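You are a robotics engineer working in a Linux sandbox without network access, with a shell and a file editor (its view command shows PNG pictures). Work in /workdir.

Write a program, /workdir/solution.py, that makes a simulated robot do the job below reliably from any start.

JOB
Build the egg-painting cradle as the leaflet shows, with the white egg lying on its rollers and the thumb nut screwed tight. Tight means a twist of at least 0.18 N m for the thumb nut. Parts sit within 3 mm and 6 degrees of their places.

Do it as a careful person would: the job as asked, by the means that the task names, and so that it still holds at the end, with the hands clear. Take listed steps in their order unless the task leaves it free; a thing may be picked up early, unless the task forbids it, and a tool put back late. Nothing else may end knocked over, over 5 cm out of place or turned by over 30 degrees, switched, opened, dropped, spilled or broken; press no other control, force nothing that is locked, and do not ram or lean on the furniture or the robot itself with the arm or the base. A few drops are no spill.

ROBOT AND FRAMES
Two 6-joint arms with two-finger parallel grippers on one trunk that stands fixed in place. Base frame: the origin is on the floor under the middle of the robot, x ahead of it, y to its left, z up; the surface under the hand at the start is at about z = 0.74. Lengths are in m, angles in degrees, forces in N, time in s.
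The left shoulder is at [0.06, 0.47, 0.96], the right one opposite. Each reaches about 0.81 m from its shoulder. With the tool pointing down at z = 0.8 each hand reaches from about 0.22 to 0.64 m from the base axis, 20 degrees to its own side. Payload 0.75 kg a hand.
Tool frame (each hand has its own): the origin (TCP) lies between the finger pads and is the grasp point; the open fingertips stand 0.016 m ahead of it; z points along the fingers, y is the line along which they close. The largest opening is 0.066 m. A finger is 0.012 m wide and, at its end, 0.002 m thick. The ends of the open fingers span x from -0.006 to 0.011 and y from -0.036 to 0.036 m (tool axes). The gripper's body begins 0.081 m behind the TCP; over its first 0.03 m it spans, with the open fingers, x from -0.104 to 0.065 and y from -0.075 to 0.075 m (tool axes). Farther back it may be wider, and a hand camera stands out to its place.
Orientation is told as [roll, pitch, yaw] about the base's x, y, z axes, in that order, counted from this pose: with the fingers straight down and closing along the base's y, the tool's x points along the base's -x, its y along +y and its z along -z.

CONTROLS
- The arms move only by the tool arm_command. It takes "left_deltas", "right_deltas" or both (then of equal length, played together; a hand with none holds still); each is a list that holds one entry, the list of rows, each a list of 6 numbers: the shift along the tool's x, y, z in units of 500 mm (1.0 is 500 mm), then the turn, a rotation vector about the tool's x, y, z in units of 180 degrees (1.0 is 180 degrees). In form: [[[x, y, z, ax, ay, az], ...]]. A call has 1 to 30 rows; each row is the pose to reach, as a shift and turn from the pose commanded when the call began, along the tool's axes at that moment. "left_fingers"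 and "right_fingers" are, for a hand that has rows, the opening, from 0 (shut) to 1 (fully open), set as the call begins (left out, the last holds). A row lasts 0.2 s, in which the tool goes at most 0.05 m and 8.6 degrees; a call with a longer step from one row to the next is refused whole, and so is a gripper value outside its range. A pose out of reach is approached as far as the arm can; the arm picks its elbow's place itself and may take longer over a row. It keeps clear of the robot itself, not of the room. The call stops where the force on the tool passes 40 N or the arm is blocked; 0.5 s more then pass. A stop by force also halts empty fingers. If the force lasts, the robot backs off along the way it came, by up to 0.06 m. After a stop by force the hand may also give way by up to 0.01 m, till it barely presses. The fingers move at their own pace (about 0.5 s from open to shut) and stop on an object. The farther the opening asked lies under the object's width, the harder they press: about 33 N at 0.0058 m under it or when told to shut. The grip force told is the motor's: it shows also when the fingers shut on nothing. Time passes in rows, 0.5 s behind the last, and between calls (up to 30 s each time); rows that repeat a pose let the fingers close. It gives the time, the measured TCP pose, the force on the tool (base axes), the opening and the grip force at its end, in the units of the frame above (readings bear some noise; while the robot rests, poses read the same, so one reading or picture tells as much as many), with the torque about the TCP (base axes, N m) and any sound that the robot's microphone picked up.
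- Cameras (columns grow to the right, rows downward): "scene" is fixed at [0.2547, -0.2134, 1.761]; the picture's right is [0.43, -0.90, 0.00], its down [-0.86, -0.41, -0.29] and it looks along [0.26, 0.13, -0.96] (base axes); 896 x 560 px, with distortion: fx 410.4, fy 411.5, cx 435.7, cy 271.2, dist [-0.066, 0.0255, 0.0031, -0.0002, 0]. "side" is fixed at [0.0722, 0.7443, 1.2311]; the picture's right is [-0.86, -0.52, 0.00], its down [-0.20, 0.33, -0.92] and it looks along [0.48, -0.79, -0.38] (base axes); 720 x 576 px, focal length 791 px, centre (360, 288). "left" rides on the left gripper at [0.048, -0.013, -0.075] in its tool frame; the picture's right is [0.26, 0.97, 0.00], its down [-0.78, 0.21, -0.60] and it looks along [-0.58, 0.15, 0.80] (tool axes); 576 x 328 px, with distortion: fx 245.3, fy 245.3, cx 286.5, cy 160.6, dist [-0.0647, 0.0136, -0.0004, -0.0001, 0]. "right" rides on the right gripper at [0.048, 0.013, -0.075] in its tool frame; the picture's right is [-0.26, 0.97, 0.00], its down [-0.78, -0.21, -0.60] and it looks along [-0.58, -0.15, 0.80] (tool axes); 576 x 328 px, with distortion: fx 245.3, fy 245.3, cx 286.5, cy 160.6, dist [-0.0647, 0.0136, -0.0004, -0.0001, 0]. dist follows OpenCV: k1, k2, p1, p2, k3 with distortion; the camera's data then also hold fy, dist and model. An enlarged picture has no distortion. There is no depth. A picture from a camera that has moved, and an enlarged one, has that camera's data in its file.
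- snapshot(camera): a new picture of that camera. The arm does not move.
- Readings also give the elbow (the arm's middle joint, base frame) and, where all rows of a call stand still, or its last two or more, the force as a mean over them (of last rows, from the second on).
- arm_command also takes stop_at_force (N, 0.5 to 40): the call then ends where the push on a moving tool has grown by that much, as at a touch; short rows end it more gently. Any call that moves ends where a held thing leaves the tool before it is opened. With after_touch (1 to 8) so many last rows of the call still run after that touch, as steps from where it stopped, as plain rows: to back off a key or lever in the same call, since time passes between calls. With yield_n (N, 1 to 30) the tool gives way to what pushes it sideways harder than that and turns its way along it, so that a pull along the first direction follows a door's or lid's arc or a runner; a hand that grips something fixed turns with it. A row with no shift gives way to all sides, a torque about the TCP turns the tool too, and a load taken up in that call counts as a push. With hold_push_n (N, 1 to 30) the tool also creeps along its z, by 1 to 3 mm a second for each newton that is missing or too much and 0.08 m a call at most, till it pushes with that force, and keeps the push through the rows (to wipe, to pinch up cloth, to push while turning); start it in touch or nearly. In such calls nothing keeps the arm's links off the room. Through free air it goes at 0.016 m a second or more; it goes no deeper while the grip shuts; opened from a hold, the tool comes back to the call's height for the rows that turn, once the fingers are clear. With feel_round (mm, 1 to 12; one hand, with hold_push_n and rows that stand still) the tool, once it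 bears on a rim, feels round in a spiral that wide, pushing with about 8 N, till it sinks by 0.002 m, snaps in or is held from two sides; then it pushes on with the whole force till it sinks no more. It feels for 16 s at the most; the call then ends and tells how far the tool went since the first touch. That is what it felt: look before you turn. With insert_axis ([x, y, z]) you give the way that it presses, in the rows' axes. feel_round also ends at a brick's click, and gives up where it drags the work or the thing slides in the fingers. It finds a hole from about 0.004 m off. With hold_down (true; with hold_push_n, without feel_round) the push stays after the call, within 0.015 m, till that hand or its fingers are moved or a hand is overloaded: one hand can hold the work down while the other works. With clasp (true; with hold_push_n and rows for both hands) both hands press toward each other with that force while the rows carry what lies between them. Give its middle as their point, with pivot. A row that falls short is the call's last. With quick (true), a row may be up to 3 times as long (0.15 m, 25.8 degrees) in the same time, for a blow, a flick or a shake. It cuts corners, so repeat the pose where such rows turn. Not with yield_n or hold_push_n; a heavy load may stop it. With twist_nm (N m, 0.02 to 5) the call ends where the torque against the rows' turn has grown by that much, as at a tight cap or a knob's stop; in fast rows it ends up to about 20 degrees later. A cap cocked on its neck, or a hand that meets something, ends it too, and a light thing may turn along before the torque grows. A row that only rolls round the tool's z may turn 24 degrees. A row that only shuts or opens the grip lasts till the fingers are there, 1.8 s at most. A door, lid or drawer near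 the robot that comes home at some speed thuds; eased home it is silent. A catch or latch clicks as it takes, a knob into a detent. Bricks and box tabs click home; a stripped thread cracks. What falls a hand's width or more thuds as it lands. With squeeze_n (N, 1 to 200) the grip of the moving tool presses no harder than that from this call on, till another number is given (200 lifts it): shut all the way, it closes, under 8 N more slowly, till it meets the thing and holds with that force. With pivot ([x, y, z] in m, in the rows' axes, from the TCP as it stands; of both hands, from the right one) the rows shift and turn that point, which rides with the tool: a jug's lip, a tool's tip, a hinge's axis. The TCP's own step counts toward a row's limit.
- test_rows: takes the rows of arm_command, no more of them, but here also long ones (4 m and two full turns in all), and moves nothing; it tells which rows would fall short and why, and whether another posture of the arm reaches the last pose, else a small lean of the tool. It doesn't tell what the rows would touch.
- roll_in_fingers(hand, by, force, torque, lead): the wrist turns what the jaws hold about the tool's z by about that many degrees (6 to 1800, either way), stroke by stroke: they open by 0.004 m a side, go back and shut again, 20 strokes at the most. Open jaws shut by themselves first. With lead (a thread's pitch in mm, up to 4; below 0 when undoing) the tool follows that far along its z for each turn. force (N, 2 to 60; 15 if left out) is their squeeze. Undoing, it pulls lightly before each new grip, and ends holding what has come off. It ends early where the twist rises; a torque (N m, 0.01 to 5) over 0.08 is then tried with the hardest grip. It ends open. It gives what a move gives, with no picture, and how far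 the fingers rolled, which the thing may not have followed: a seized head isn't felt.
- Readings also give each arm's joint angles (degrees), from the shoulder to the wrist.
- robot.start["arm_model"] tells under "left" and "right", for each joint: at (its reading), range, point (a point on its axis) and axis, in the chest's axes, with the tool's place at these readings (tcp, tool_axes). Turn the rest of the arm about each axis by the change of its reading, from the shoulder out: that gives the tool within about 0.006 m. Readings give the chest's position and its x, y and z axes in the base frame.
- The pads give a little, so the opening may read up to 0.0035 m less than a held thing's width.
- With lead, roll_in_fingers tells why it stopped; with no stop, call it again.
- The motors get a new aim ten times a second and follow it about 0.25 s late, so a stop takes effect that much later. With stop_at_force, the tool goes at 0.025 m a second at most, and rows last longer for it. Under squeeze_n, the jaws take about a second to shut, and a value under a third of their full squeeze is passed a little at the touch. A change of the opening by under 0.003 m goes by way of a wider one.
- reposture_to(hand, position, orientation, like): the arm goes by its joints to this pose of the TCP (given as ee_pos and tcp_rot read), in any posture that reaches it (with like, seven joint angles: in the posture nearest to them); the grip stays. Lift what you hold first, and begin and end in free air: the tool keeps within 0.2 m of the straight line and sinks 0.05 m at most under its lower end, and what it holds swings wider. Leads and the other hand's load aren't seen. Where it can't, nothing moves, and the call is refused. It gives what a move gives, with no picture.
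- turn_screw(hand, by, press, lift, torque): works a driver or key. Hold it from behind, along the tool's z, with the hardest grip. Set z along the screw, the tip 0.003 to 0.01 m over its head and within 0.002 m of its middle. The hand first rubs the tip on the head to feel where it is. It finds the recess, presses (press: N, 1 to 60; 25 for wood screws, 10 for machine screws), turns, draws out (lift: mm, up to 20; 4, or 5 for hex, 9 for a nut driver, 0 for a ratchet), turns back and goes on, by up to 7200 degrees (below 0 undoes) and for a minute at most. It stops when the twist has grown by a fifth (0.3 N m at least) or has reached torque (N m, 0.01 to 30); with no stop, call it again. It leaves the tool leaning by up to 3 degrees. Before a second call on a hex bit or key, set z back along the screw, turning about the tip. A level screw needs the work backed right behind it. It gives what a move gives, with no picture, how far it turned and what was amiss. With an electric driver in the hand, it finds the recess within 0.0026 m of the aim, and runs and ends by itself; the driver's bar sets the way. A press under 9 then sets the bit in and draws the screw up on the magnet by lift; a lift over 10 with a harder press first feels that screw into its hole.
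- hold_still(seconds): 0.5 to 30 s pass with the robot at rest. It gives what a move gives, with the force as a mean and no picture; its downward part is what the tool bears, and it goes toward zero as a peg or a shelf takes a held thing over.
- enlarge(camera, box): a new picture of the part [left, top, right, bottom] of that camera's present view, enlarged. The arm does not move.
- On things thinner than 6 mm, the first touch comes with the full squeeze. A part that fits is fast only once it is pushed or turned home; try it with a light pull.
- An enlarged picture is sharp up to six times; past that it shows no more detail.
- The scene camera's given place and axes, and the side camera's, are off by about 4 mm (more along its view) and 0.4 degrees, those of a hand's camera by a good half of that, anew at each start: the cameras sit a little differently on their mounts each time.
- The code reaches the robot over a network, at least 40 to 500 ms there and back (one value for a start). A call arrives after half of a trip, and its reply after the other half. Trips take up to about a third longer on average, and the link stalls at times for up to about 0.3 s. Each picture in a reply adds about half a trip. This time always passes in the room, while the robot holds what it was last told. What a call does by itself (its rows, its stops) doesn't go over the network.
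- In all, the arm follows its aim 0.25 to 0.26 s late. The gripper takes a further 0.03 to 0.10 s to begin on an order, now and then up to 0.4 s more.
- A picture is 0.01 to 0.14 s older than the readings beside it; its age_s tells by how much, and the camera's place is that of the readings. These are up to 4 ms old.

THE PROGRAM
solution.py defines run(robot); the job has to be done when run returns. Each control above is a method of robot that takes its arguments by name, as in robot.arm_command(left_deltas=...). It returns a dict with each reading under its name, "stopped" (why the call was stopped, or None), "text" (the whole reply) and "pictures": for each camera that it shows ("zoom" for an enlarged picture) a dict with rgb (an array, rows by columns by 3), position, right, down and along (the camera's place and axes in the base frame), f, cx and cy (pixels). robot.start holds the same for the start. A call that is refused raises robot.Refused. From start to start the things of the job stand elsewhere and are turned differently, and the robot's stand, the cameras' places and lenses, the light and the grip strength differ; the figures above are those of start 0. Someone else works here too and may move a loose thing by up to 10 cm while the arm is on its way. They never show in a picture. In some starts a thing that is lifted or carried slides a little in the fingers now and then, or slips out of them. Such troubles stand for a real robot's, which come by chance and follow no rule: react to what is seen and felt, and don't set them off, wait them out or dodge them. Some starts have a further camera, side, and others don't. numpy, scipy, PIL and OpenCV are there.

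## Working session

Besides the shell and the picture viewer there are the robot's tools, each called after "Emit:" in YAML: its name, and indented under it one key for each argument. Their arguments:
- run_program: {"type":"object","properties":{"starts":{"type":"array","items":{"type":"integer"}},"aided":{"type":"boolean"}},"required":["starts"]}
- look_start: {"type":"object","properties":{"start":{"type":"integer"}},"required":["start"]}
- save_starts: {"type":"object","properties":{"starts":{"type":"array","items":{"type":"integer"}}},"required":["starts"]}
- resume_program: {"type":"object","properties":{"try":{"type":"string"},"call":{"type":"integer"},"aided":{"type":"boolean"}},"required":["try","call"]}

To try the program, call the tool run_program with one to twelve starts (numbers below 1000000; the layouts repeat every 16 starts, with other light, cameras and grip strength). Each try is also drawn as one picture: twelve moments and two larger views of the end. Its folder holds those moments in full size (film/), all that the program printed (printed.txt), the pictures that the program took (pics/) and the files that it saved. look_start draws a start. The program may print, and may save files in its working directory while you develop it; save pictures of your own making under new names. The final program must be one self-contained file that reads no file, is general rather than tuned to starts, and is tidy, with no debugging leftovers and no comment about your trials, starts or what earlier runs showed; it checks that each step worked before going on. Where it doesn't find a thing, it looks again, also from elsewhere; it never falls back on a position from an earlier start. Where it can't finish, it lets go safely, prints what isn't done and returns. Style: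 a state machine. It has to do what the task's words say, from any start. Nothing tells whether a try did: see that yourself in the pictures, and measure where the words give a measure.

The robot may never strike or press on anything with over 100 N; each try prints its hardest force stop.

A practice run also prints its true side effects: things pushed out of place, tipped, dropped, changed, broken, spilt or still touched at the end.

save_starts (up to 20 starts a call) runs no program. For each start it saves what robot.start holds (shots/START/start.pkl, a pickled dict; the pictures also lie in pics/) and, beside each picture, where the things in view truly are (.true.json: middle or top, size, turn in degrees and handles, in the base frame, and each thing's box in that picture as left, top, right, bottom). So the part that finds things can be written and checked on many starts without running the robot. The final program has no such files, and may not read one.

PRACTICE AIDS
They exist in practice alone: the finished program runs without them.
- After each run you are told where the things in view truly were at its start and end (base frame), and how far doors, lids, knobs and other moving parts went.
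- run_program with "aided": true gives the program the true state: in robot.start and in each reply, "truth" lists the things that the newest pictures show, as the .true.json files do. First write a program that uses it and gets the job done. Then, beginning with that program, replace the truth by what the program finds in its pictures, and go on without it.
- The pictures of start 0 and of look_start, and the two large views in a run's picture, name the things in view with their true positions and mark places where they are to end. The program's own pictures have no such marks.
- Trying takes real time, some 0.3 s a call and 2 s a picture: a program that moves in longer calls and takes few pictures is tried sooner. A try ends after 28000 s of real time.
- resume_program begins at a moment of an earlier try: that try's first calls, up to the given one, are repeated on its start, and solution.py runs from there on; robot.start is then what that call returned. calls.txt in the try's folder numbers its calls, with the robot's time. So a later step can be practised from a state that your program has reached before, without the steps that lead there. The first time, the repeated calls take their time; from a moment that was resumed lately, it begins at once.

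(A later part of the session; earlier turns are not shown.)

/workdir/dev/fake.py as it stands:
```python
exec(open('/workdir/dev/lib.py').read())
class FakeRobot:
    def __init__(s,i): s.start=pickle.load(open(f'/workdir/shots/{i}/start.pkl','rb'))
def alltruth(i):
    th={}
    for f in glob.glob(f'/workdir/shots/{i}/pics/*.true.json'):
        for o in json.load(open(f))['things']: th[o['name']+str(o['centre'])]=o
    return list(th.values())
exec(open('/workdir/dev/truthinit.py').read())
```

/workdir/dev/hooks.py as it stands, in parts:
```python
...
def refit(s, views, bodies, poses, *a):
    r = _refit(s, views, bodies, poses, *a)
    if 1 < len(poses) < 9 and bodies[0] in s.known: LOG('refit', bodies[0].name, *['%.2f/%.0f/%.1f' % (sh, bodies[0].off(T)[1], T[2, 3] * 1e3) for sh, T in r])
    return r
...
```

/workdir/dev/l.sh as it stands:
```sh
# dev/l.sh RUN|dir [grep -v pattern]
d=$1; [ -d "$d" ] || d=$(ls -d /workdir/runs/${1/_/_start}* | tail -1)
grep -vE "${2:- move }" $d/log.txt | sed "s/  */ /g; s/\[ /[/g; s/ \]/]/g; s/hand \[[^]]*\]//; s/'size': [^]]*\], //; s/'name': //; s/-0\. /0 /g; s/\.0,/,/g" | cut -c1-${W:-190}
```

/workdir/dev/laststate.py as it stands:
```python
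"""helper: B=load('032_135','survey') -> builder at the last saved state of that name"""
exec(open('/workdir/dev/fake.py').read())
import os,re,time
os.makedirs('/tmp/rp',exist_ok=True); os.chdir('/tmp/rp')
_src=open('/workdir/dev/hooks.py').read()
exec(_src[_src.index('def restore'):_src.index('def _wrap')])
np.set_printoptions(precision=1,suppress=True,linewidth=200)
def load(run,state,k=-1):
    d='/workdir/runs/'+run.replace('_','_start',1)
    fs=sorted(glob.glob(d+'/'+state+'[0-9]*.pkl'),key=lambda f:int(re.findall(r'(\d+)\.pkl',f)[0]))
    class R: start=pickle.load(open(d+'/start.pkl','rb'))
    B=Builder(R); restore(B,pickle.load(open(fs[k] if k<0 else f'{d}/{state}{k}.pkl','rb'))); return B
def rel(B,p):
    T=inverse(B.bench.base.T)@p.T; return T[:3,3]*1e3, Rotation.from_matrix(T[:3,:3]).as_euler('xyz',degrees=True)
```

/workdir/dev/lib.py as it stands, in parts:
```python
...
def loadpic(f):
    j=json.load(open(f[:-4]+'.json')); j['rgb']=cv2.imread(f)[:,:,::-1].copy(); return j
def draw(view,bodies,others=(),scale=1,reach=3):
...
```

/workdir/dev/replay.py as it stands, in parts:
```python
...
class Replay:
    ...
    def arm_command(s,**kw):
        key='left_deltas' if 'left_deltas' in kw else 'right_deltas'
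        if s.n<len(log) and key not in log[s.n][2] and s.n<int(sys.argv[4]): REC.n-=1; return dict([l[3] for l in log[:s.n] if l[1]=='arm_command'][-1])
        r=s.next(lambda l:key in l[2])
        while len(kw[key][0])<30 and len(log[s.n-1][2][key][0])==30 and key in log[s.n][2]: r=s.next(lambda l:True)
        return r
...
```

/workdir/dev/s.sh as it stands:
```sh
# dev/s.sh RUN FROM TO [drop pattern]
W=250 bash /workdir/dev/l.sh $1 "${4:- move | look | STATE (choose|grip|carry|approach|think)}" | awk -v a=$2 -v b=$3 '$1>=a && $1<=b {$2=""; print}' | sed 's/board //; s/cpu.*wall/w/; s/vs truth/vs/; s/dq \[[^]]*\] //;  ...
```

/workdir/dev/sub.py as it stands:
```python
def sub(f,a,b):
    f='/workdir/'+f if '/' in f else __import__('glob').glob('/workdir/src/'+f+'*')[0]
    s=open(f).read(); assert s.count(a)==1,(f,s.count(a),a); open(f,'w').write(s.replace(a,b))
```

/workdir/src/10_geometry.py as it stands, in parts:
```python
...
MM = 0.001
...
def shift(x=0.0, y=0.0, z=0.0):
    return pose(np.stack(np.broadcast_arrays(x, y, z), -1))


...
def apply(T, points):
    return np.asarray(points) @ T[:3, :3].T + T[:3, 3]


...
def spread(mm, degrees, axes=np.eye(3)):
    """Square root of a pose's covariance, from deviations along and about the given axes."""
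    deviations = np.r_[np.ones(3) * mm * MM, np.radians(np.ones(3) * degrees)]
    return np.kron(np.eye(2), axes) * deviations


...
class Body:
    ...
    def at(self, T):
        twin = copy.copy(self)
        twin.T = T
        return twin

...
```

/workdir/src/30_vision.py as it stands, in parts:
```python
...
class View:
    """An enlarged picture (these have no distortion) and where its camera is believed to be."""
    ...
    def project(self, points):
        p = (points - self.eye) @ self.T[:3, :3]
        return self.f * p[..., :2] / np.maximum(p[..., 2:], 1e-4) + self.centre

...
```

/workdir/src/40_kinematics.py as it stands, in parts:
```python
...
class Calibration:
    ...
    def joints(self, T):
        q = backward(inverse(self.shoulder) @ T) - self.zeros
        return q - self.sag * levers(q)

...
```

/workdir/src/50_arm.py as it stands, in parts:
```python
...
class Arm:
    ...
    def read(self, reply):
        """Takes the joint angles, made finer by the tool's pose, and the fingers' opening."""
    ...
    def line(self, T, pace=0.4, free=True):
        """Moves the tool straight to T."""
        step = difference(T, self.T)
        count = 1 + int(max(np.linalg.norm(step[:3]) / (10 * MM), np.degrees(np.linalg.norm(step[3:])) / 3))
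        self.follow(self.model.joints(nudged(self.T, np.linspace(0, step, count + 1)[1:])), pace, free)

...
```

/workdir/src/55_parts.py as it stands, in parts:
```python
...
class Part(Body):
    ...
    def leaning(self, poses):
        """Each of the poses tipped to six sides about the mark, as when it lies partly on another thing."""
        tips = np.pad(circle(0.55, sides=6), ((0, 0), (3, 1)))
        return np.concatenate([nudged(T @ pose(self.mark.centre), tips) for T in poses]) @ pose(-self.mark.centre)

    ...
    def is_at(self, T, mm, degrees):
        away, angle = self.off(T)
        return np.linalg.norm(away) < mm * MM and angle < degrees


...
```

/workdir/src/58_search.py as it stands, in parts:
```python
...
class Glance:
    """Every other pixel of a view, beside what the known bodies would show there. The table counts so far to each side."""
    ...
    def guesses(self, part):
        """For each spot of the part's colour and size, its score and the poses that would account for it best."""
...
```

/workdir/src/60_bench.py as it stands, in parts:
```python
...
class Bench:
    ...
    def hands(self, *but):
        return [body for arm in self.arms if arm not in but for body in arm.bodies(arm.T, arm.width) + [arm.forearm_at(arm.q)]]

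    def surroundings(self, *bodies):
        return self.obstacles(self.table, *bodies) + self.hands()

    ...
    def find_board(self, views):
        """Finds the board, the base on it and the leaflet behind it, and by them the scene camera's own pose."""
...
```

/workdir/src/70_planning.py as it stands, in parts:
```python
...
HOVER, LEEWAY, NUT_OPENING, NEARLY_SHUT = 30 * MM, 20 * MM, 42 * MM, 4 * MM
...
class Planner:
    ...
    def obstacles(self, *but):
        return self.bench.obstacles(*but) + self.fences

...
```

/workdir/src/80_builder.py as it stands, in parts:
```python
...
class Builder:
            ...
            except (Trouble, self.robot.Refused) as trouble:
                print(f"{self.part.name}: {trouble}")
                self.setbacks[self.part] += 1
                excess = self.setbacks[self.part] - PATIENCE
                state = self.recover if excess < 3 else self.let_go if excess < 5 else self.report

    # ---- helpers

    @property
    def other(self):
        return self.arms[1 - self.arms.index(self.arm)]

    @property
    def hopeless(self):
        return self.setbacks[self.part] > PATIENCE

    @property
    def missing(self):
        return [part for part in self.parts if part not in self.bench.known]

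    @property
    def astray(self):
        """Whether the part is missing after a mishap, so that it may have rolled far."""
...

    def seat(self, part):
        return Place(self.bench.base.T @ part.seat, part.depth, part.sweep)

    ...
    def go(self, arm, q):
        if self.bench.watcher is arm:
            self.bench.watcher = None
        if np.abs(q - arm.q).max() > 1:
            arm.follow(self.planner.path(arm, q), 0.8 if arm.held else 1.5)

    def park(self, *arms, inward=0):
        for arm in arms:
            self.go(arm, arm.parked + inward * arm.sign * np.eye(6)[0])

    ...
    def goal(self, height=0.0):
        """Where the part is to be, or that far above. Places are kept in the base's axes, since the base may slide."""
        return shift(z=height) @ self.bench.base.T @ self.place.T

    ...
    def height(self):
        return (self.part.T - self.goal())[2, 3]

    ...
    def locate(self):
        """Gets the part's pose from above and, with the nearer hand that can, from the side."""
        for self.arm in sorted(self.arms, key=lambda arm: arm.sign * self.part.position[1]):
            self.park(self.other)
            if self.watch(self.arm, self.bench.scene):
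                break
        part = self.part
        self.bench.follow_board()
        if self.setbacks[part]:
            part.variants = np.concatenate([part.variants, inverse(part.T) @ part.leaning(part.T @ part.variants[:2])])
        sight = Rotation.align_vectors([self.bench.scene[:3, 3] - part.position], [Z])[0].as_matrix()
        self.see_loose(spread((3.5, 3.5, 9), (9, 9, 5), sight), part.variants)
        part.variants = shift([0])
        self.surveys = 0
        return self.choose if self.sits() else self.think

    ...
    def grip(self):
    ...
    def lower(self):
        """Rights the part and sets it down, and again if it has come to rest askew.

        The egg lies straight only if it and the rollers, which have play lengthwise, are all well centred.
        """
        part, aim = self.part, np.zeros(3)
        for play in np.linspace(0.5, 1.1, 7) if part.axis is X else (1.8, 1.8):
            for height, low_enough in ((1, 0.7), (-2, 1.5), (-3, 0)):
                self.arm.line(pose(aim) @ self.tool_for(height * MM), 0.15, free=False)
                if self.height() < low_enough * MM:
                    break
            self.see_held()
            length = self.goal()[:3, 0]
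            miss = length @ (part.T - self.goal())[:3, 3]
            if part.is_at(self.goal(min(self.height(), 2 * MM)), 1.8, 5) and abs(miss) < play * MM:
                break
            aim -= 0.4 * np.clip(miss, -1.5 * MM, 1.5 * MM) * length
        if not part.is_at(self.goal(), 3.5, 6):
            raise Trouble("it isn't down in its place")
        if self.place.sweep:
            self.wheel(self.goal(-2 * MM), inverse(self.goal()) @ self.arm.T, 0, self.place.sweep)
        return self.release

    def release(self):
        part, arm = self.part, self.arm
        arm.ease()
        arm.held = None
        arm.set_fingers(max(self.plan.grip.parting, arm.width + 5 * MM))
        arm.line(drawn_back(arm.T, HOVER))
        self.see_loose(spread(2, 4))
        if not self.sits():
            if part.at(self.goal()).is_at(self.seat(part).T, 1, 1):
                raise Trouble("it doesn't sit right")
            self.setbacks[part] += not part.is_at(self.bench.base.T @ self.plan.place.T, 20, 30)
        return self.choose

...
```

Emit:
run_program:
  starts: [153,155,156,157,158,159,165,160]
  aided: true

```text
start 153: the program ran to its end; ended at 1500 s after 678 calls; force stops 0; side effects: none; picture: runs/035_start153/film.png
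truly, at the start (base frame, m): bearing plate middle [0.54, 0.245, 0.777], turned -90.0 degrees; bearing plate middle [0.54, 0.185, 0.777], turned -90.0 degrees; plain roller middle [0.575, -0.16, 0.763], turned -90.0 degrees; drive roller middle [0.506, -0.292, 0.753], turned 76.0 degrees; wooden egg middle [0.34, 0.003, 0.762], turned -96.0 degrees; pen guide middle [0.435, -0.13, 0.751], turned -90.0 degrees; thumb nut middle [0.373, 0.077, 0.753], turned 19.0 degrees; cradle base middle [0.482, 0.03, 0.815], turned -90.0 degrees; project board middle [0.49, 0.03, 0.754], turned -90.0 degrees; egg cradle leaflet middle [0.753, 0.131, 0.873], turned -90.0 degrees
truly, at the end (base frame, m): bearing plate middle [0.474, 0.08, 0.784], turned -89.0 degrees; bearing plate middle [0.475, -0.02, 0.784], turned -89.0 degrees; plain roller middle [0.492, 0.03, 0.804], turned 91.0 degrees; drive roller middle [0.458, 0.022, 0.804], turned -89.0 degrees; wooden egg middle [0.475, 0.03, 0.83], turned -90.0 degrees; pen guide middle [0.512, 0.03, 0.871], turned -89.0 degrees; thumb nut middle [0.53, -0.014, 0.773], turned 18.0 degrees; egg-shaped soap middle [0.42, 0.69, 0.749], turned -170.0 degrees
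right plate: DROP
pen guide: DROP
pen guide: DROP
thumb nut: DROP
thumb nut: no hand can get at it
thumb nut: no hand can get at it
thumb nut: no hand can get at it
thumb nut: no hand can get at it
thumb nut: no hand can get at it
Not done: the thumb nut isn't in its place; the thumb nut isn't tight

start 155: the program ran to its end; ended at 1601 s after 871 calls; force stops 0; side effects: none; picture: runs/035_start155/film.png
truly, at the start (base frame, m): bearing plate middle [0.59, 0.145, 0.777], turned -90.0 degrees; bearing plate middle [0.59, 0.085, 0.777], turned -90.0 degrees; plain roller middle [0.391, -0.129, 0.751], turned 120.0 degrees; drive roller middle [0.63, -0.442, 0.751], turned 27.0 degrees; wooden egg middle [0.526, 0.278, 0.762], turned 53.0 degrees; pen guide middle [0.485, -0.23, 0.751], turned -90.0 degrees; thumb nut middle [0.45, -0.288, 0.753], turned 47.0 degrees; egg-shaped soap middle [0.47, 0.59, 0.749], turned -170.0 degrees; cradle base middle [0.533, -0.07, 0.815], turned -90.0 degrees; project board middle [0.54, -0.07, 0.754], turned -90.0 degrees
truly, at the end (base frame, m): bearing plate middle [0.526, -0.021, 0.784], turned -90.0 degrees; bearing plate middle [0.525, -0.121, 0.784], turned -90.0 degrees; plain roller middle [0.542, -0.071, 0.804], turned -91.0 degrees; drive roller middle [0.508, -0.078, 0.804], turned -90.0 degrees; wooden egg middle [0.525, -0.071, 0.83], turned -91.0 degrees; pen guide middle [0.563, -0.071, 0.871], turned 90.0 degrees; thumb nut middle [0.573, -0.071, 0.889], turned -112.0 degrees; egg-shaped soap middle [0.47, 0.59, 0.749], turned -170.0 degrees
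right plate: DROP
pen guide: DROP
pen guide: DROP
pen guide: DROP
thumb nut: DROP
thumb nut: DROP
thumb nut: DROP
Not done: the thumb nut isn't tight

start 156: the program ran to its end; ended at 620 s after 232 calls; force stops 0; side effects: ec cheek is still touched; picture: runs/035_start156/film.png
truly, at the start (base frame, m): bearing plate middle [0.64, 0.195, 0.777], turned -90.0 degrees; bearing plate middle [0.64, 0.135, 0.777], turned -90.0 degrees; plain roller middle [0.438, -0.253, 0.751], turned 169.0 degrees; drive roller middle [0.54, -0.35, 0.751], turned 20.0 degrees; wooden egg middle [0.318, 0.038, 0.762], turned -46.0 degrees; pen guide middle [0.535, -0.18, 0.751], turned -90.0 degrees; thumb nut middle [0.486, -0.128, 0.753], turned 135.0 degrees; egg-shaped soap middle [0.52, 0.64, 0.749], turned -170.0 degrees; cradle base middle [0.583, -0.02, 0.815], turned -90.0 degrees; project board middle [0.59, -0.02, 0.754], turned -90.0 degrees
truly, at the end (base frame, m): bearing plate middle [0.639, 0.195, 0.777], turned -90.0 degrees; bearing plate middle [0.139, 0.629, 1.421], turned 113.0 degrees; plain roller middle [0.438, -0.253, 0.751], turned 169.0 degrees; drive roller middle [0.54, -0.35, 0.751], turned 20.0 degrees; wooden egg middle [0.318, 0.038, 0.762], turned -46.0 degrees; pen guide middle [0.535, -0.18, 0.751], turned -90.0 degrees; thumb nut middle [0.486, -0.128, 0.753], turned 135.0 degrees
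right plate: DROP
right plate: it isn't down in its place
right plate: it isn't down in its place
right plate: it isn't down in its place
right plate: the left arm stopped: it fell short
right plate: the left arm stopped: it fell short
right plate: the left arm stopped: it fell short
right plate: the left arm stopped: it fell short
right plate: the left arm stopped: it fell short
right plate: the left arm stopped: it fell short
right plate: the left arm stopped: it fell short
right plate: the left arm stopped: it fell short
right plate: the left arm stopped: it fell short
Not done: the right plate isn't in its place; the left plate isn't in its place; the plain roller isn't in its place; the drive roller isn't in its place; the egg isn't in its place; the pen guide isn't in its place; the thumb nut isn't in its place; the thumb nut isn't tight

start 157: the program ran to its end; ended at 1609 s after 745 calls; force stops 0; side effects: none; picture: runs/035_start157/film.png
truly, at the start (base frame, m): bearing plate middle [0.59, 0.245, 0.777], turned -90.0 degrees; bearing plate middle [0.59, 0.185, 0.777], turned -90.0 degrees; plain roller middle [0.564, -0.278, 0.751], turned 99.0 degrees; drive roller middle [0.377, -0.036, 0.753], turned 4.0 degrees; wooden egg middle [0.67, 0.365, 0.762], turned -65.0 degrees; pen guide middle [0.485, -0.13, 0.751], turned -90.0 degrees; thumb nut middle [0.311, -0.093, 0.747], turned -55.0 degrees; egg-shaped soap middle [0.47, 0.69, 0.749], turned -170.0 degrees; cradle base middle [0.533, 0.03, 0.815], turned -90.0 degrees; project board middle [0.54, 0.03, 0.754], turned -90.0 degrees
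truly, at the end (base frame, m): bearing plate middle [0.524, 0.08, 0.784], turned -90.0 degrees; bearing plate middle [0.524, -0.02, 0.784], turned -90.0 degrees; plain roller middle [0.541, 0.03, 0.804], turned -90.0 degrees; drive roller middle [0.507, 0.023, 0.804], turned -90.0 degrees; wooden egg middle [0.524, 0.03, 0.83], turned -90.0 degrees; pen guide middle [0.526, -0.085, 0.751], turned 93.0 degrees; thumb nut middle [0.311, -0.093, 0.747], turned -55.0 degrees; egg-shaped soap middle [0.47, 0.69, 0.749], turned -170.0 degrees
right plate: DROP
left plate: DROP
plain roller: it doesn't sit right
pen guide: DROP
pen guide: no hand can get at it
pen guide: no hand can get at it
pen guide: no hand can get at it
pen guide: no hand can get at it
pen guide: no hand can get at it
Not done: the pen guide isn't in its place; the thumb nut isn't in its place; the thumb nut isn't tight

start 158: the program ran to its end; ended at 1526 s after 774 calls; force stops 0; side effects: none; picture: runs/035_start158/film.png
truly, at the start (base frame, m): bearing plate middle [0.54, 0.195, 0.777], turned -90.0 degrees; bearing plate middle [0.54, 0.135, 0.777], turned -90.0 degrees; plain roller middle [0.447, -0.298, 0.755], turned -81.0 degrees; drive roller middle [0.351, -0.085, 0.753], turned -64.0 degrees; wooden egg middle [0.593, 0.305, 0.762], turned 112.0 degrees; pen guide middle [0.435, -0.18, 0.751], turned -90.0 degrees; thumb nut middle [0.272, -0.023, 0.747], turned -48.0 degrees; cradle base middle [0.483, -0.02, 0.815], turned -90.0 degrees; project board middle [0.49, -0.02, 0.754], turned -90.0 degrees
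truly, at the end (base frame, m): bearing plate middle [0.477, 0.029, 0.784], turned -90.0 degrees; bearing plate middle [0.478, -0.071, 0.784], turned 90.0 degrees; plain roller middle [0.495, -0.02, 0.804], turned 90.0 degrees; drive roller middle [0.461, -0.028, 0.804], turned -89.0 degrees; wooden egg middle [0.478, -0.021, 0.83], turned -90.0 degrees; pen guide middle [0.515, -0.02, 0.871], turned 91.0 degrees; thumb nut middle [0.525, -0.02, 0.889], turned 177.0 degrees; egg-shaped soap middle [0.42, 0.64, 0.749], turned -170.0 degrees
right plate: DROP
right plate: the right arm stopped: stopped in row 7 (right hand): the held thing left the tool; the commanded pose is now the measured one
right plate: the right arm stopped: stopped in row 14 (right hand): the held thing left the tool; the commanded pose is now the measured one
pen guide: DROP
pen guide: DROP
thumb nut: DROP
thumb nut: DROP
thumb nut: DROP
Not done: the thumb nut isn't tight

start 159: the program ran to its end; ended at 1463 s after 759 calls; force stops 0; side effects: none; picture: runs/035_start159/film.png
truly, at the start (base frame, m): bearing plate middle [0.59, 0.195, 0.777], turned -90.0 degrees; bearing plate middle [0.59, 0.135, 0.777], turned -90.0 degrees; plain roller middle [0.525, -0.301, 0.755], turned -57.0 degrees; drive roller middle [0.398, -0.151, 0.751], turned 89.0 degrees; wooden egg middle [0.363, 0.007, 0.762], turned 165.0 degrees; pen guide middle [0.485, -0.18, 0.751], turned -90.0 degrees; thumb nut middle [0.406, -0.289, 0.747], turned 97.0 degrees; egg-shaped soap middle [0.47, 0.64, 0.749], turned -170.0 degrees; cradle base middle [0.533, -0.02, 0.815], turned -90.0 degrees
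truly, at the end (base frame, m): bearing plate middle [0.523, 0.031, 0.784], turned 90.0 degrees; bearing plate middle [0.524, -0.069, 0.784], turned 90.0 degrees; plain roller middle [0.541, -0.02, 0.804], turned -90.0 degrees; drive roller middle [0.506, -0.028, 0.804], turned -90.0 degrees; wooden egg middle [0.524, -0.019, 0.83], turned -90.0 degrees; pen guide middle [0.559, -0.05, 0.807], turned -111.0 degrees; thumb nut middle [0.406, -0.289, 0.747], turned 97.0 degrees; egg-shaped soap middle [0.47, 0.64, 0.749], turned -170.0 degrees
right plate: DROP
left plate: DROP
pen guide: DROP
pen guide: it isn't to be found
pen guide: it isn't to be found
pen guide: it isn't to be found
pen guide: it isn't to be found
pen guide: it isn't to be found
pen guide: it isn't to be found
pen guide: it isn't to be found
pen guide: it isn't to be found
pen guide: it isn't to be found
Not done: the pen guide isn't in its place; the thumb nut isn't in its place; the thumb nut isn't tight

start 165: the program ran to its end; ended at 1664 s after 826 calls; force stops 0; side effects: none; picture: runs/035_start165/film.png
truly, at the start (base frame, m): bearing plate middle [0.54, 0.145, 0.777], turned -90.0 degrees; bearing plate middle [0.54, 0.085, 0.777], turned -90.0 degrees; plain roller middle [0.465, -0.338, 0.757], turned 120.0 degrees; drive roller middle [0.59, -0.363, 0.751], turned 16.0 degrees; wooden egg middle [0.577, 0.191, 0.768], turned 167.0 degrees; pen guide middle [0.435, -0.23, 0.751], turned -90.0 degrees; thumb nut middle [0.383, -0.323, 0.753], turned -20.0 degrees; egg-shaped soap middle [0.42, 0.59, 0.749], turned -170.0 degrees; cradle base middle [0.483, -0.07, 0.815], turned -90.0 degrees; project board middle [0.49, -0.07, 0.754], turned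 -90.0 degrees
truly, at the end (base frame, m): bearing plate middle [0.475, -0.021, 0.784], turned -90.0 degrees; bearing plate middle [0.475, -0.121, 0.784], turned 90.0 degrees; plain roller middle [0.492, -0.071, 0.804], turned -90.0 degrees; drive roller middle [0.457, -0.078, 0.804], turned -90.0 degrees; wooden egg middle [0.475, -0.071, 0.83], turned -90.0 degrees; pen guide middle [0.513, -0.101, 0.805], turned -112.0 degrees; thumb nut middle [0.383, -0.323, 0.753], turned -20.0 degrees; egg-shaped soap middle [0.42, 0.59, 0.749], turned -170.0 degrees
right plate: DROP
right plate: the right arm stopped: stopped in row 17 (right hand): the held thing left the tool; the commanded pose is now the measured one
pen guide: DROP
pen guide: DROP
pen guide: it isn't to be found
pen guide: it isn't to be found
pen guide: it isn't where it was
pen guide: it isn't where it was
pen guide: it isn't to be found
pen guide: it isn't to be found
pen guide: it isn't to be found
pen guide: it isn't where it was
pen guide: it isn't to be found
Not done: the pen guide isn't in its place; the thumb nut isn't in its place; the thumb nut isn't tight

start 160: the program ran to its end; ended at 1457 s after 687 calls; force stops 0; side effects: none; picture: runs/035_start160/film.png
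truly, at the start (base frame, m): bearing plate middle [0.59, 0.245, 0.777], turned -90.0 degrees; bearing plate middle [0.59, 0.185, 0.777], turned -90.0 degrees; plain roller middle [0.625, -0.16, 0.763], turned -90.0 degrees; drive roller middle [0.578, -0.286, 0.751], turned -171.0 degrees; wooden egg middle [0.508, 0.274, 0.768], turned -43.0 degrees; pen guide middle [0.485, -0.13, 0.751], turned -90.0 degrees; thumb nut middle [0.361, -0.219, 0.747], turned -100.0 degrees; cradle base middle [0.533, 0.03, 0.815], turned -90.0 degrees; project board middle [0.54, 0.03, 0.754], turned -90.0 degrees
truly, at the end (base frame, m): bearing plate middle [0.526, 0.079, 0.784], turned -90.0 degrees; bearing plate middle [0.525, -0.021, 0.784], turned 90.0 degrees; plain roller middle [0.543, 0.028, 0.804], turned 90.0 degrees; drive roller middle [0.508, 0.021, 0.804], turned -90.0 degrees; wooden egg middle [0.526, 0.028, 0.83], turned -90.0 degrees; pen guide middle [0.625, -0.017, 0.762], turned 91.0 degrees; thumb nut middle [0.361, -0.219, 0.747], turned -100.0 degrees; egg-shaped soap middle [0.47, 0.69, 0.749], turned -170.0 degrees
right plate: DROP
left plate: DROP
plain roller: it doesn't sit right
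pen guide: DROP
pen guide: DROP
pen guide: no hand can get at it
pen guide: no hand can get at it
pen guide: no hand can get at it
pen guide: no hand can get at it
pen guide: no hand can get at it
Not done: the pen guide isn't in its place; the thumb nut isn't in its place; the thumb nut isn't tight
```

```bash
cd /workdir
bash dev/s.sh 035_156 60 240 " look | refit| shut| move right|STATE (choose|grip|think|approach|locate)" | grep -v "DROPPED at" | cut -c1-120 | awk '!/ move / || $1>205'
```

```text
65 STATE carry right plate w 215
68 off [65.6 206.1 24.9] 0.7 w 6.9 vs [-2.8 -10.2 -0.0] 270
72 DROPPED right plate 1 [320.0 148.3 793.2]
80 TROUBLE DROP
80 STATE recover right plate w 274
83 STATE survey right plate w 279
87 found [585.2 -30.1 740.] ('thumb nut', [481, -140, 749.0]) ('pen guide', [528, -186, 758.0]) ('egg', [313, 30, 764.0]
96 off [-311.7 169.3 -10.4] 98.7 w 66.0 vs [-12.6 -17.6 0.5] -313
96 plan 0.0 left [-66. 34. 99. 15. 55. -119.] w 8 [-0.9 0. -0.2] [-266. 179. 32.]
101 off [-302.4 178.4 -10.9] 98.5 w 22.2 vs [-3.3 -8.6 0.0] -24
106 STATE carry right plate w 406
109 off [-301.3 179.2 17.4] 97.9 w 6.9 vs [-3.3 -8.7 -0.5] -165
116 off [-248.0 229.7 10.6] 98.2 w 6.9 vs [-3.0 -9.2 0.6] -217
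117 STATE enter right plate w 444
123 off [-249.4 226.4 -4.9] 98.4 w 6.9 vs [-3.4 -11.5 2.0] -233
125 STATE lower right plate w 459
133 off [-248.2 228.3 -8.8] 99.0 w 6.9 vs [-3.2 -11.6 2.1] 43
141 off [-247.9 227.7 -8.7] 98.9 w 6.9 vs [-2.9 -12.2 2.2] -297
141 TROUBLE it isn't down in its place
141 STATE recover right plate w 489
142 STATE carry right plate w 492
147 off [-248.2 228.7 19.3] 99.1 w 6.9 vs [-3.2 -12.2 2.3] -282
155 off [-251.2 231.0 11.3] 98.8 w 6.9 vs [-3.2 -11.9 2.3] 7
156 STATE enter right plate w 527
162 off [-251.0 231.5 -5.1] 98.4 w 6.9 vs [-3.0 -12.4 1.8] -179
164 STATE lower right plate w 537
172 off [-248.0 228.2 -8.7] 99.4 w 6.9 vs [-3.0 -12.8 2.2] -316
180 off [-247.8 227.2 -8.7] 99.2 w 6.9 vs [-2.8 -12.7 2.2] 41
180 TROUBLE it isn't down in its place
180 STATE recover right plate w 559
181 STATE carry right plate w 561
186 off [-248.2 228.0 19.0] 99.0 w 6.9 vs [-3.2 -12.9 2.0] -302
194 off [-302.5 179.1 11.7] 98.5 w 6.9 vs [-3.4 -12.9 1.7] -213
195 STATE enter right plate w 612
201 off [-303. 178.1 -6.8] 98.5 w 6.9 vs [-3.9 -12.9 2.1] -130
203 STATE lower right plate w 623
206 move left err [1.4 -1.4 5.5] F [-1.4, -0.5, 5.4] w 6.9
211 off [-300.8 176.6 -8.3] 98.8 w 6.9 vs [-3.8 -13.4 2.7] -252
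212 move left err [1.8 -1.9 2.3] F [0.8, -5.2, 2.1] w 6.9
213 move left err [2.4 -2.1 4.7] F [-1.8, 1.1, 8.3] w 6.9
214 move left err [2.3 -2.2 5.7] F [-1, 1.6, 6.7] w 6.9
219 off [-299.9 176.3 -8.3] 98.8 w 6.9 vs [-3.8 -12.7 2.6] -304
219 TROUBLE it isn't down in its place
219 STATE recover right plate w 641
220 move left err [0.0 1.0 -0.7] F [1.7, -3.6, -1.1] w 6.9
220 STATE let_go right plate w 643
224 TROUBLE the left arm stopped: it fell short
224 STATE recover right plate w 670
224 STATE let_go right plate w 670
225 TROUBLE the left arm stopped: it fell short
225 STATE recover right plate w 690
225 STATE let_go right plate w 690
226 TROUBLE the left arm stopped: it fell short
226 STATE recover right plate w 720
226 STATE let_go right plate w 720
227 TROUBLE the left arm stopped: it fell short
227 STATE recover right plate w 750
227 STATE let_go right plate w 750
228 TROUBLE the left arm stopped: it fell short
228 STATE recover right plate w 783
228 STATE let_go right plate w 783
229 TROUBLE the left arm stopped: it fell short
229 STATE recover right plate w 819
229 STATE let_go right plate w 819
230 TROUBLE the left arm stopped: it fell short
230 STATE let_go right plate w 881
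231 TROUBLE the left arm stopped: it fell short
231 STATE let_go right plate w 925
232 TROUBLE the left arm stopped: it fell short
```

```bash
cd /workdir && cat > /tmp/t.py <<'E'
exec(open('/workdir/dev/laststate.py').read())
log,looks,moves=pickle.load(open('/workdir/runs/035_start156/log.pkl','rb'))
for l in log[218:226]: print(l[0],len(l[2].get('left_deltas',[[]])[0]),l[3].get('left_joint angles'),l[3].get('left_ee_pos'),l[3]['text'][:260].split('t:')[0].replace('\n',' '))
B=load('035_156','recover',219); a=B.arm; a.read(log[219][3])
T=shift(z=HOVER)@B.origin.T@B.hold; q=a.model.joints(T); print(a.q,q,T*10, B.plan.grip.T*10, B.hold*10)
E
OPENBLAS_NUM_THREADS=1 python3 /tmp/t.py; python3 dev/ov.py 035_156 141; cat src/40_kinematics.py | sed -n '/^def backward/,/^class/p;/def joints/,/def doubt/p' | head -70
```

```text
219 0 None None 5.24 times; it has an f, cx and cy of its own
220 7 [64.5, 29.0, 0.0, 100.6, -13.7, 55.3, 117.3] [0.2735, 0.1129, 0.807] 
221 0 [64.5, 28.9, 0.0, 100.8, -13.8, 55.2, 117.3] [0.2735, 0.1131, 0.8072] 
222 30 [64.8, 22.7, 0.0, 90.1, -44.5, 77.9, 70.7] [0.3676, 0.1371, 0.9526] 
223 30 [65.2, 46.0, 0.0, 73.9, -90.5, 112.1, 0.4] [0.4182, 0.1365, 1.0143] 
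224 30 [65.4, 55.2, 0.0, 67.8, -109.1, 125.3, -27.6] [0.3931, 0.1121, 1.0263] 
225 30 [65.5, 35.5, 0.0, 67.2, -110.2, 125.6, -29.2] [0.3711, 0.1564, 1.1839] 
226 30 [65.4, 13.6, 0.0, 67.0, -110.6, 125.7, -30.1] [0.3234, 0.2607, 1.324] 
[ -64.5   29.   100.6   13.7   55.4 -117.3] [-65.7  96.6  54.6 147.2 153.8  85.7] [[-6.8  7.1  1.9  2.6]
 [-6.8 -7.1  1.8  0.9]
 [ 2.6 -0.1  9.7  8. ]
 [ 0.   0.   0.  10. ]] [[-2.6  0.  -9.7  0.1]
 [ 0.  10.   0.   0. ]
 [ 9.7  0.  -2.6  0. ]
 [ 0.   0.   0.  10. ]] [[  2.6  -0.    9.7  -0.1]
 [  0.  -10.   -0.   -0. ]
 [  9.7  -0.   -2.6   0. ]
 [  0.    0.    0.   10. ]]
def backward(T):
    """The joints for a tool pose, elbow up. Out of reach, the arm is stretched."""
    wrist = T[..., :3, 3] - HAND * T[..., :3, 2]
    upper, lean = np.hypot(ELBOW_SET, UPPER_ARM), np.arctan2(ELBOW_SET, UPPER_ARM)
    bend = np.arccos(np.clip(((wrist ** 2).sum(-1) - upper ** 2 - FOREARM ** 2) / (2 * upper * FOREARM), -1, 1))
    x, y, z = np.moveaxis(wrist, -1, 0)
    rise = np.arctan2(FOREARM * np.sin(bend), upper + FOREARM * np.cos(bend))
    waist, shoulder, elbow = np.degrees([np.arctan2(y, x), np.arctan2(np.hypot(x, y), z) - rise - lean, bend + lean])
    M = turn(Y, -shoulder - elbow) @ turn(Z, -waist) @ T
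    hand = np.degrees([np.arctan2(M[..., 1, 2], M[..., 0, 2]), np.arccos(np.clip(M[..., 2, 2], -1, 1)),
                       np.arctan2(M[..., 2, 1], -M[..., 2, 0])])
    return np.stack([waist, shoulder, elbow, *hand], -1)


class Calibration:
    def joints(self, T):
        q = backward(inverse(self.shoulder) @ T) - self.zeros
        return q - self.sag * levers(q)

    def reaching(self, q, hold, point):
        """The posture, with the wrist as in q, that brings a point of the tool to one of the room."""
        for _ in range(5):
            T, J = self.tool(q), jacobian(q)[:3]
            J = J[:, :3] + np.cross(J[:, 3:], T[:3, :3] @ hold)
            q = q + np.pad(np.degrees(np.linalg.solve(J @ J.T + 3e-4 * np.eye(3), J @ (point - apply(T, hold)))), (0, 3))
        return q

    def slopes(self, q):
        """The camera's pose, and how it changes with each unknown figure."""
        poses = []
        for change in np.eye(25, 24) * 0.01:
            self.set(self.x + change)
            poses.append(self.tool(q) @ self.camera)
        return poses[-1], np.stack([difference(T, poses[-1]) for T in poses[:-1]], -1) / 0.01

    def doubt(self, q):
```

View /tmp/m.png

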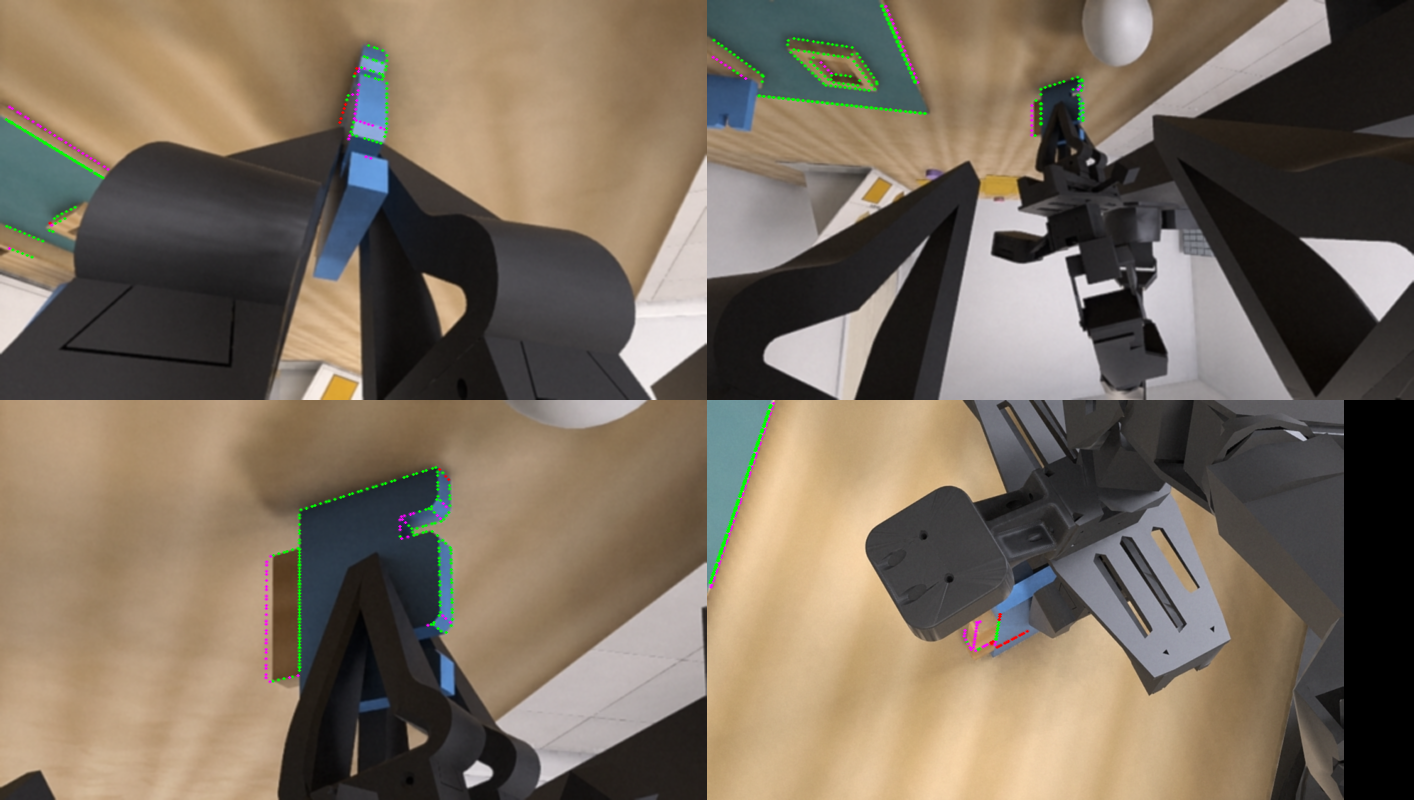

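```bash
cd /workdir && python3 - <<'E'
exec(open('/workdir/dev/sub.py').read())
sub('80','''            self.park(self.other)
            self.go(arm, arm.model.joints(shift(z=HOVER) @ self.origin.T @ self.hold))
            arm.line(self.origin.T @ self.hold, free=False)
''','''            T = self.origin.T @ self.plan.grip.T
            self.park(self.other)
            self.go(arm, arm.model.joints(shift(z=HOVER) @ T))
            arm.line(T, free=False)
''')
sub('80','''    def seat(self, part):
''','''    @property
    def seating(self):
        """Whether the part is bound for its seat, and not for a resting place."""
        return self.part.at(self.place.T).is_at(self.part.seat, 1, 1)

    def seat(self, part):
''')
sub('80',"            if part.at(self.goal()).is_at(self.seat(part).T, 1, 1):\n","            if self.seating:\n")
sub('80',"            if part.is_at(self.goal(min(self.height(), 2 * MM)), 1.8, 5) and abs(miss) < play * MM:","            if not self.seating or part.is_at(self.goal(min(self.height(), 2 * MM)), 1.8, 5) and abs(miss) < play * MM:")
sub('80','''        if not part.is_at(self.goal(), 3.5, 6):
''','''        if not part.is_at(self.goal(), *((3.5, 6) if self.seating else (8, 15))):
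''')
E
python3 - <<'E'
import glob,cv2,numpy as np,json
ims=[]
for s,ks in ((157,(-3,-2,-1)),(160,(-3,-2,-1)),(153,(-3,-2,-1))):
    fs=sorted(glob.glob(f'/workdir/runs/035_start{s}/pics/*zoom.png'),key=lambda f:int(f.split('/')[-1].split('_')[0]))
    for k in ks:
        i=cv2.imread(fs[k]); i=cv2.resize(i,None,fx=300/i.shape[0],fy=300/i.shape[0]); ims.append(np.pad(i[:300,:530],((0,300-min(300,i.shape[0])),(0,530-min(530,i.shape[1])),(0,0))))
cv2.imwrite('/tmp/m.png',np.vstack([np.hstack(ims[i:i+3]) for i in range(0,9,3)]))
E
bash dev/s.sh 035_165 640 2000 " move | look | STATE | shut" | cut -c1-130| head -24; bash dev/s.sh 035_159 540 2000 " move | look | STATE | shut" | cut -c1-130| tail -14 | head -5
```

```text
662 TROUBLE it isn't where it was
667 found [491.7 -54.2 740.] ('thumb nut', [385, -308, 749.0])
693 TROUBLE it isn't to be found
699 found [491.8 -54.3 740.] ('thumb nut', [385, -308, 753.0])
725 TROUBLE it isn't to be found
729 found [491.7 -54.2 740.] ('thumb nut', [385, -308, 749.0])
755 TROUBLE it isn't to be found
761 found [491.7 -54.3 740.] ('thumb nut', [385, -309, 749.0])
791 refit pen guide 0.17/0/822.2 0.14/69/826.7 0.13/20/823.3 0.13/76/829.6 0.13/20/822.4 0.11/21/828.9 0.09/36/816.3
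795 refit pen guide 0.16/0/823.0 0.16/37/808.8 0.14/59/839.0 0.12/18/826.5 0.12/56/834.1 0.06/52/832.8 0.04/29/827.7
795 TROUBLE it isn't where it was
800 found [491.7 -54.3 740.] ('thumb nut', [385, -308, 749.0])
826 TROUBLE it isn't to be found
547 found [534.8 -11.6 740.] ('thumb nut', [401, -282, 747.0])
573 TROUBLE it isn't to be found
579 found [534.7 -11.7 740.] ('thumb nut', [401, -282, 747.0])
605 TROUBLE it isn't to be found
609 found [534.8 -11.6 740.] ('thumb nut', [401, -282, 747.0])
```

View /tmp/m.png

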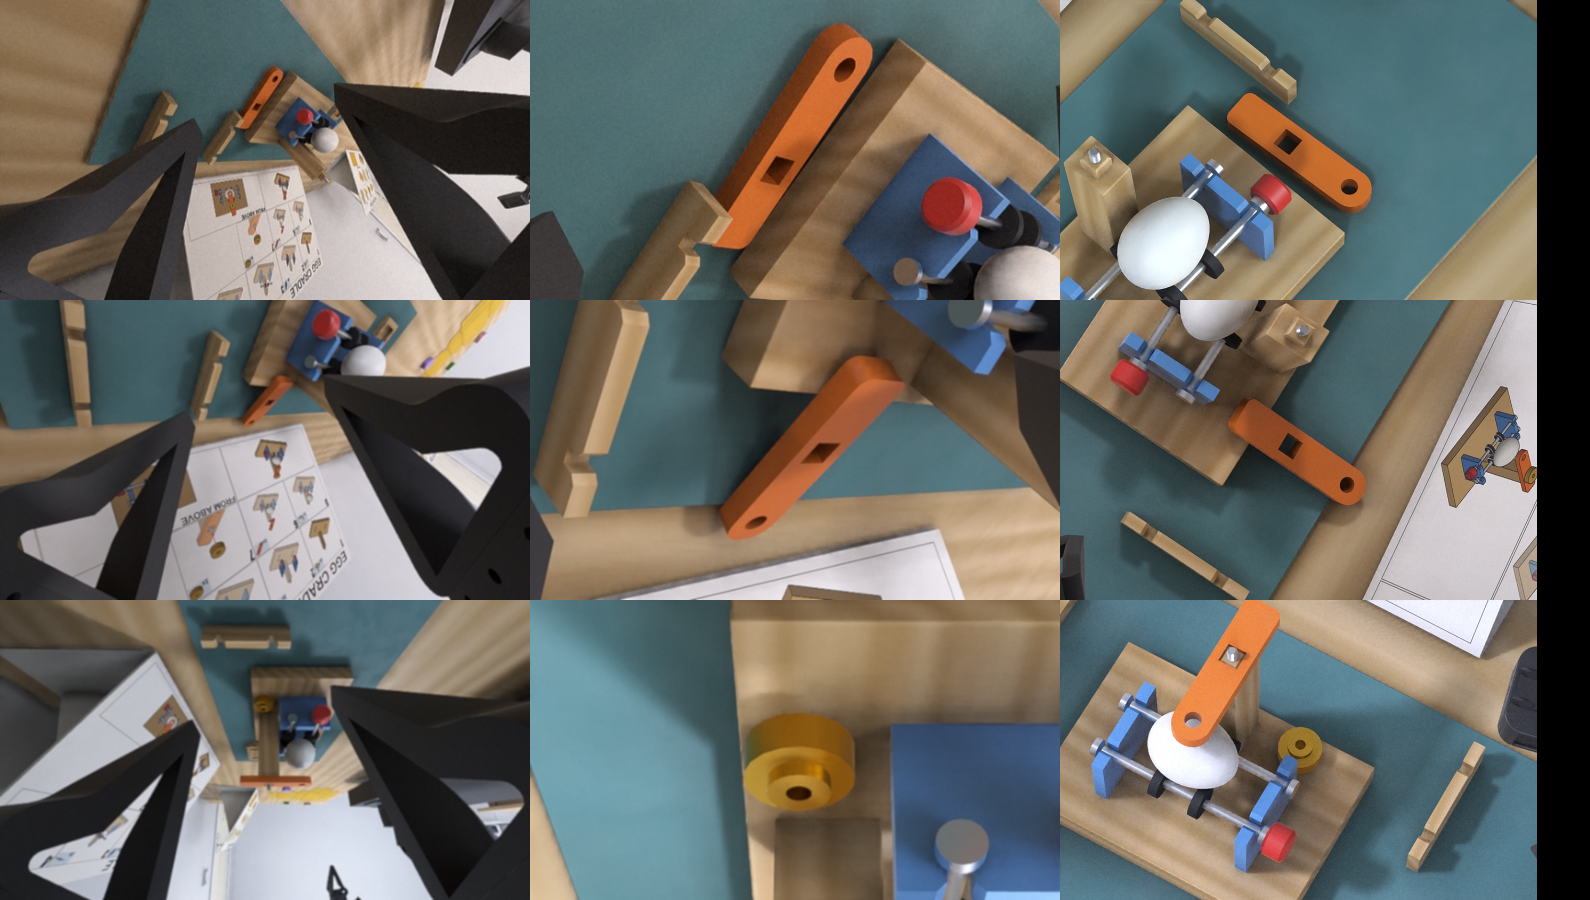

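```bash
cd /workdir && cat >> dev/laststate.py <<'E'
def pics(run):
    d='/workdir/runs/'+run.replace('_','_start',1); log=pickle.load(open(d+'/log.pkl','rb'))[0]
    return log,dict(zip([l[0] for l in log if l[1]=='enlarge'][::-1],sorted(glob.glob(d+'/pics/*zoom.png'),key=lambda f:int(f.split('/')[-1].split('_')[0]))[::-1]))
def surveyed(run,n):
    """builder and overview pictures of the survey that began at call n"""
    B=load(run,'survey',n); log,PIC=pics(run); ks=[k for k in sorted(PIC) if k>n][:3]
    for a in B.arms: a.held=None; a.read([l[3] for l in log[:ks[0]] if l[1]=='arm_command'][-1])
    views=[View(loadpic(PIC[k]),B.bench.scene) for k in ks]; B.bench.known=list(B.bench.seated); B.bench.find_board(views); return B,views
def crop(v,point,bodies,others,r=110,size=440):
    k=size/(2*r); im=draw(v,bodies,others,k); c=(v.project(point)*k).astype(int); h=size//2
    return np.pad(im,((h,h),(h,h),(0,0)))[c[1]:c[1]+size,c[0]:c[0]+size]
E
ls runs/035_start159/survey* runs/035_start165/survey* | sed 's/.*survey//' | tr '\n' ' '; grep -h "DROPPED pen" runs/035_start1{59,65}/log.txt
cat > /tmp/t.py <<'E'
exec(open('/workdir/dev/laststate.py').read())
ims=[]
for run,n in (('035_159',605),('035_165',725)):
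    B,views=surveyed(run,n); b=B.bench; p=B.part
    gl=[Glance(v,b.obstacles()+b.hands()) for v in views]
    gs=sorted((g_ for g in gl for g_ in g.guesses(p)),key=lambda g:-g[0]); print(run,[(round(g[0]*1e4,1),len(g[1])) for g in gs])
    c=apply(b.base.T,[.02,-.03,.07]); ims.append(crop(views[1],c,[b.board],b.surroundings(b.board),70))
    if gs:
        for T in gs[0][1]: print(*rel(B,p.at(T)))
        for poses in (gs[0][1],p.leaning(gs[0][1])):
            r=b.refit(views,[p],poses,spread(3,6)); print([round(x[0],2) for x in r][:8],*rel(B,p))
        ims.append(crop(views[1],c,[p],b.surroundings(p),70))
cv2.imwrite('/tmp/m.png',np.hstack(ims))
E
OPENBLAS_NUM_THREADS=1 python3 /tmp/t.py
```

```text
0.pkl 180.pkl 480.pkl 511.pkl 543.pkl 573.pkl 605.pkl 635.pkl 667.pkl 697.pkl 729.pkl 82.pkl 0.pkl 110.pkl 479.pkl 520.pkl 552.pkl 584.pkl 622.pkl 662.pkl 693.pkl 725.pkl 755.pkl 795.pkl 80.pkl 469 905 DROPPED pen guide 0.74 [539.51 -48.59 915.25]
468 928 DROPPED pen guide 0.73 [495.65 -92.42 911.33]
509 1016 DROPPED pen guide 0.46 [501.77 -74.1  905.93]
035_159 []
035_165 []
```

View /tmp/m.png

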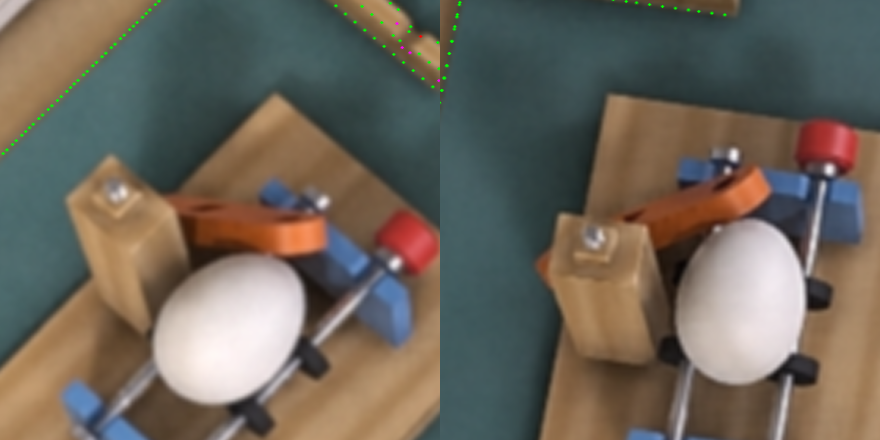

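```bash
cd /workdir && grep -E "left the tool|slipped out" runs/0{19,2,3}*/printed.txt | sed -E 's/runs\/(.*)\/printed.txt:([a-z ]+):.*(row [0-9]+|slipped).*/\1 \2 \3/'; ls -d runs/0{19,2,3}* | wc -l
```

```text
026_start86 plain roller row 8
026_start86 drive roller row 17
026_start90 thumb nut row 5
029_start112 drive roller row 9
029_start112 pen guide row 19
029_start117 drive roller row 9
031_start139 plain roller row 20
035_start158 right plate row 7
035_start158 right plate row 14
035_start165 right plate row 17
70
```

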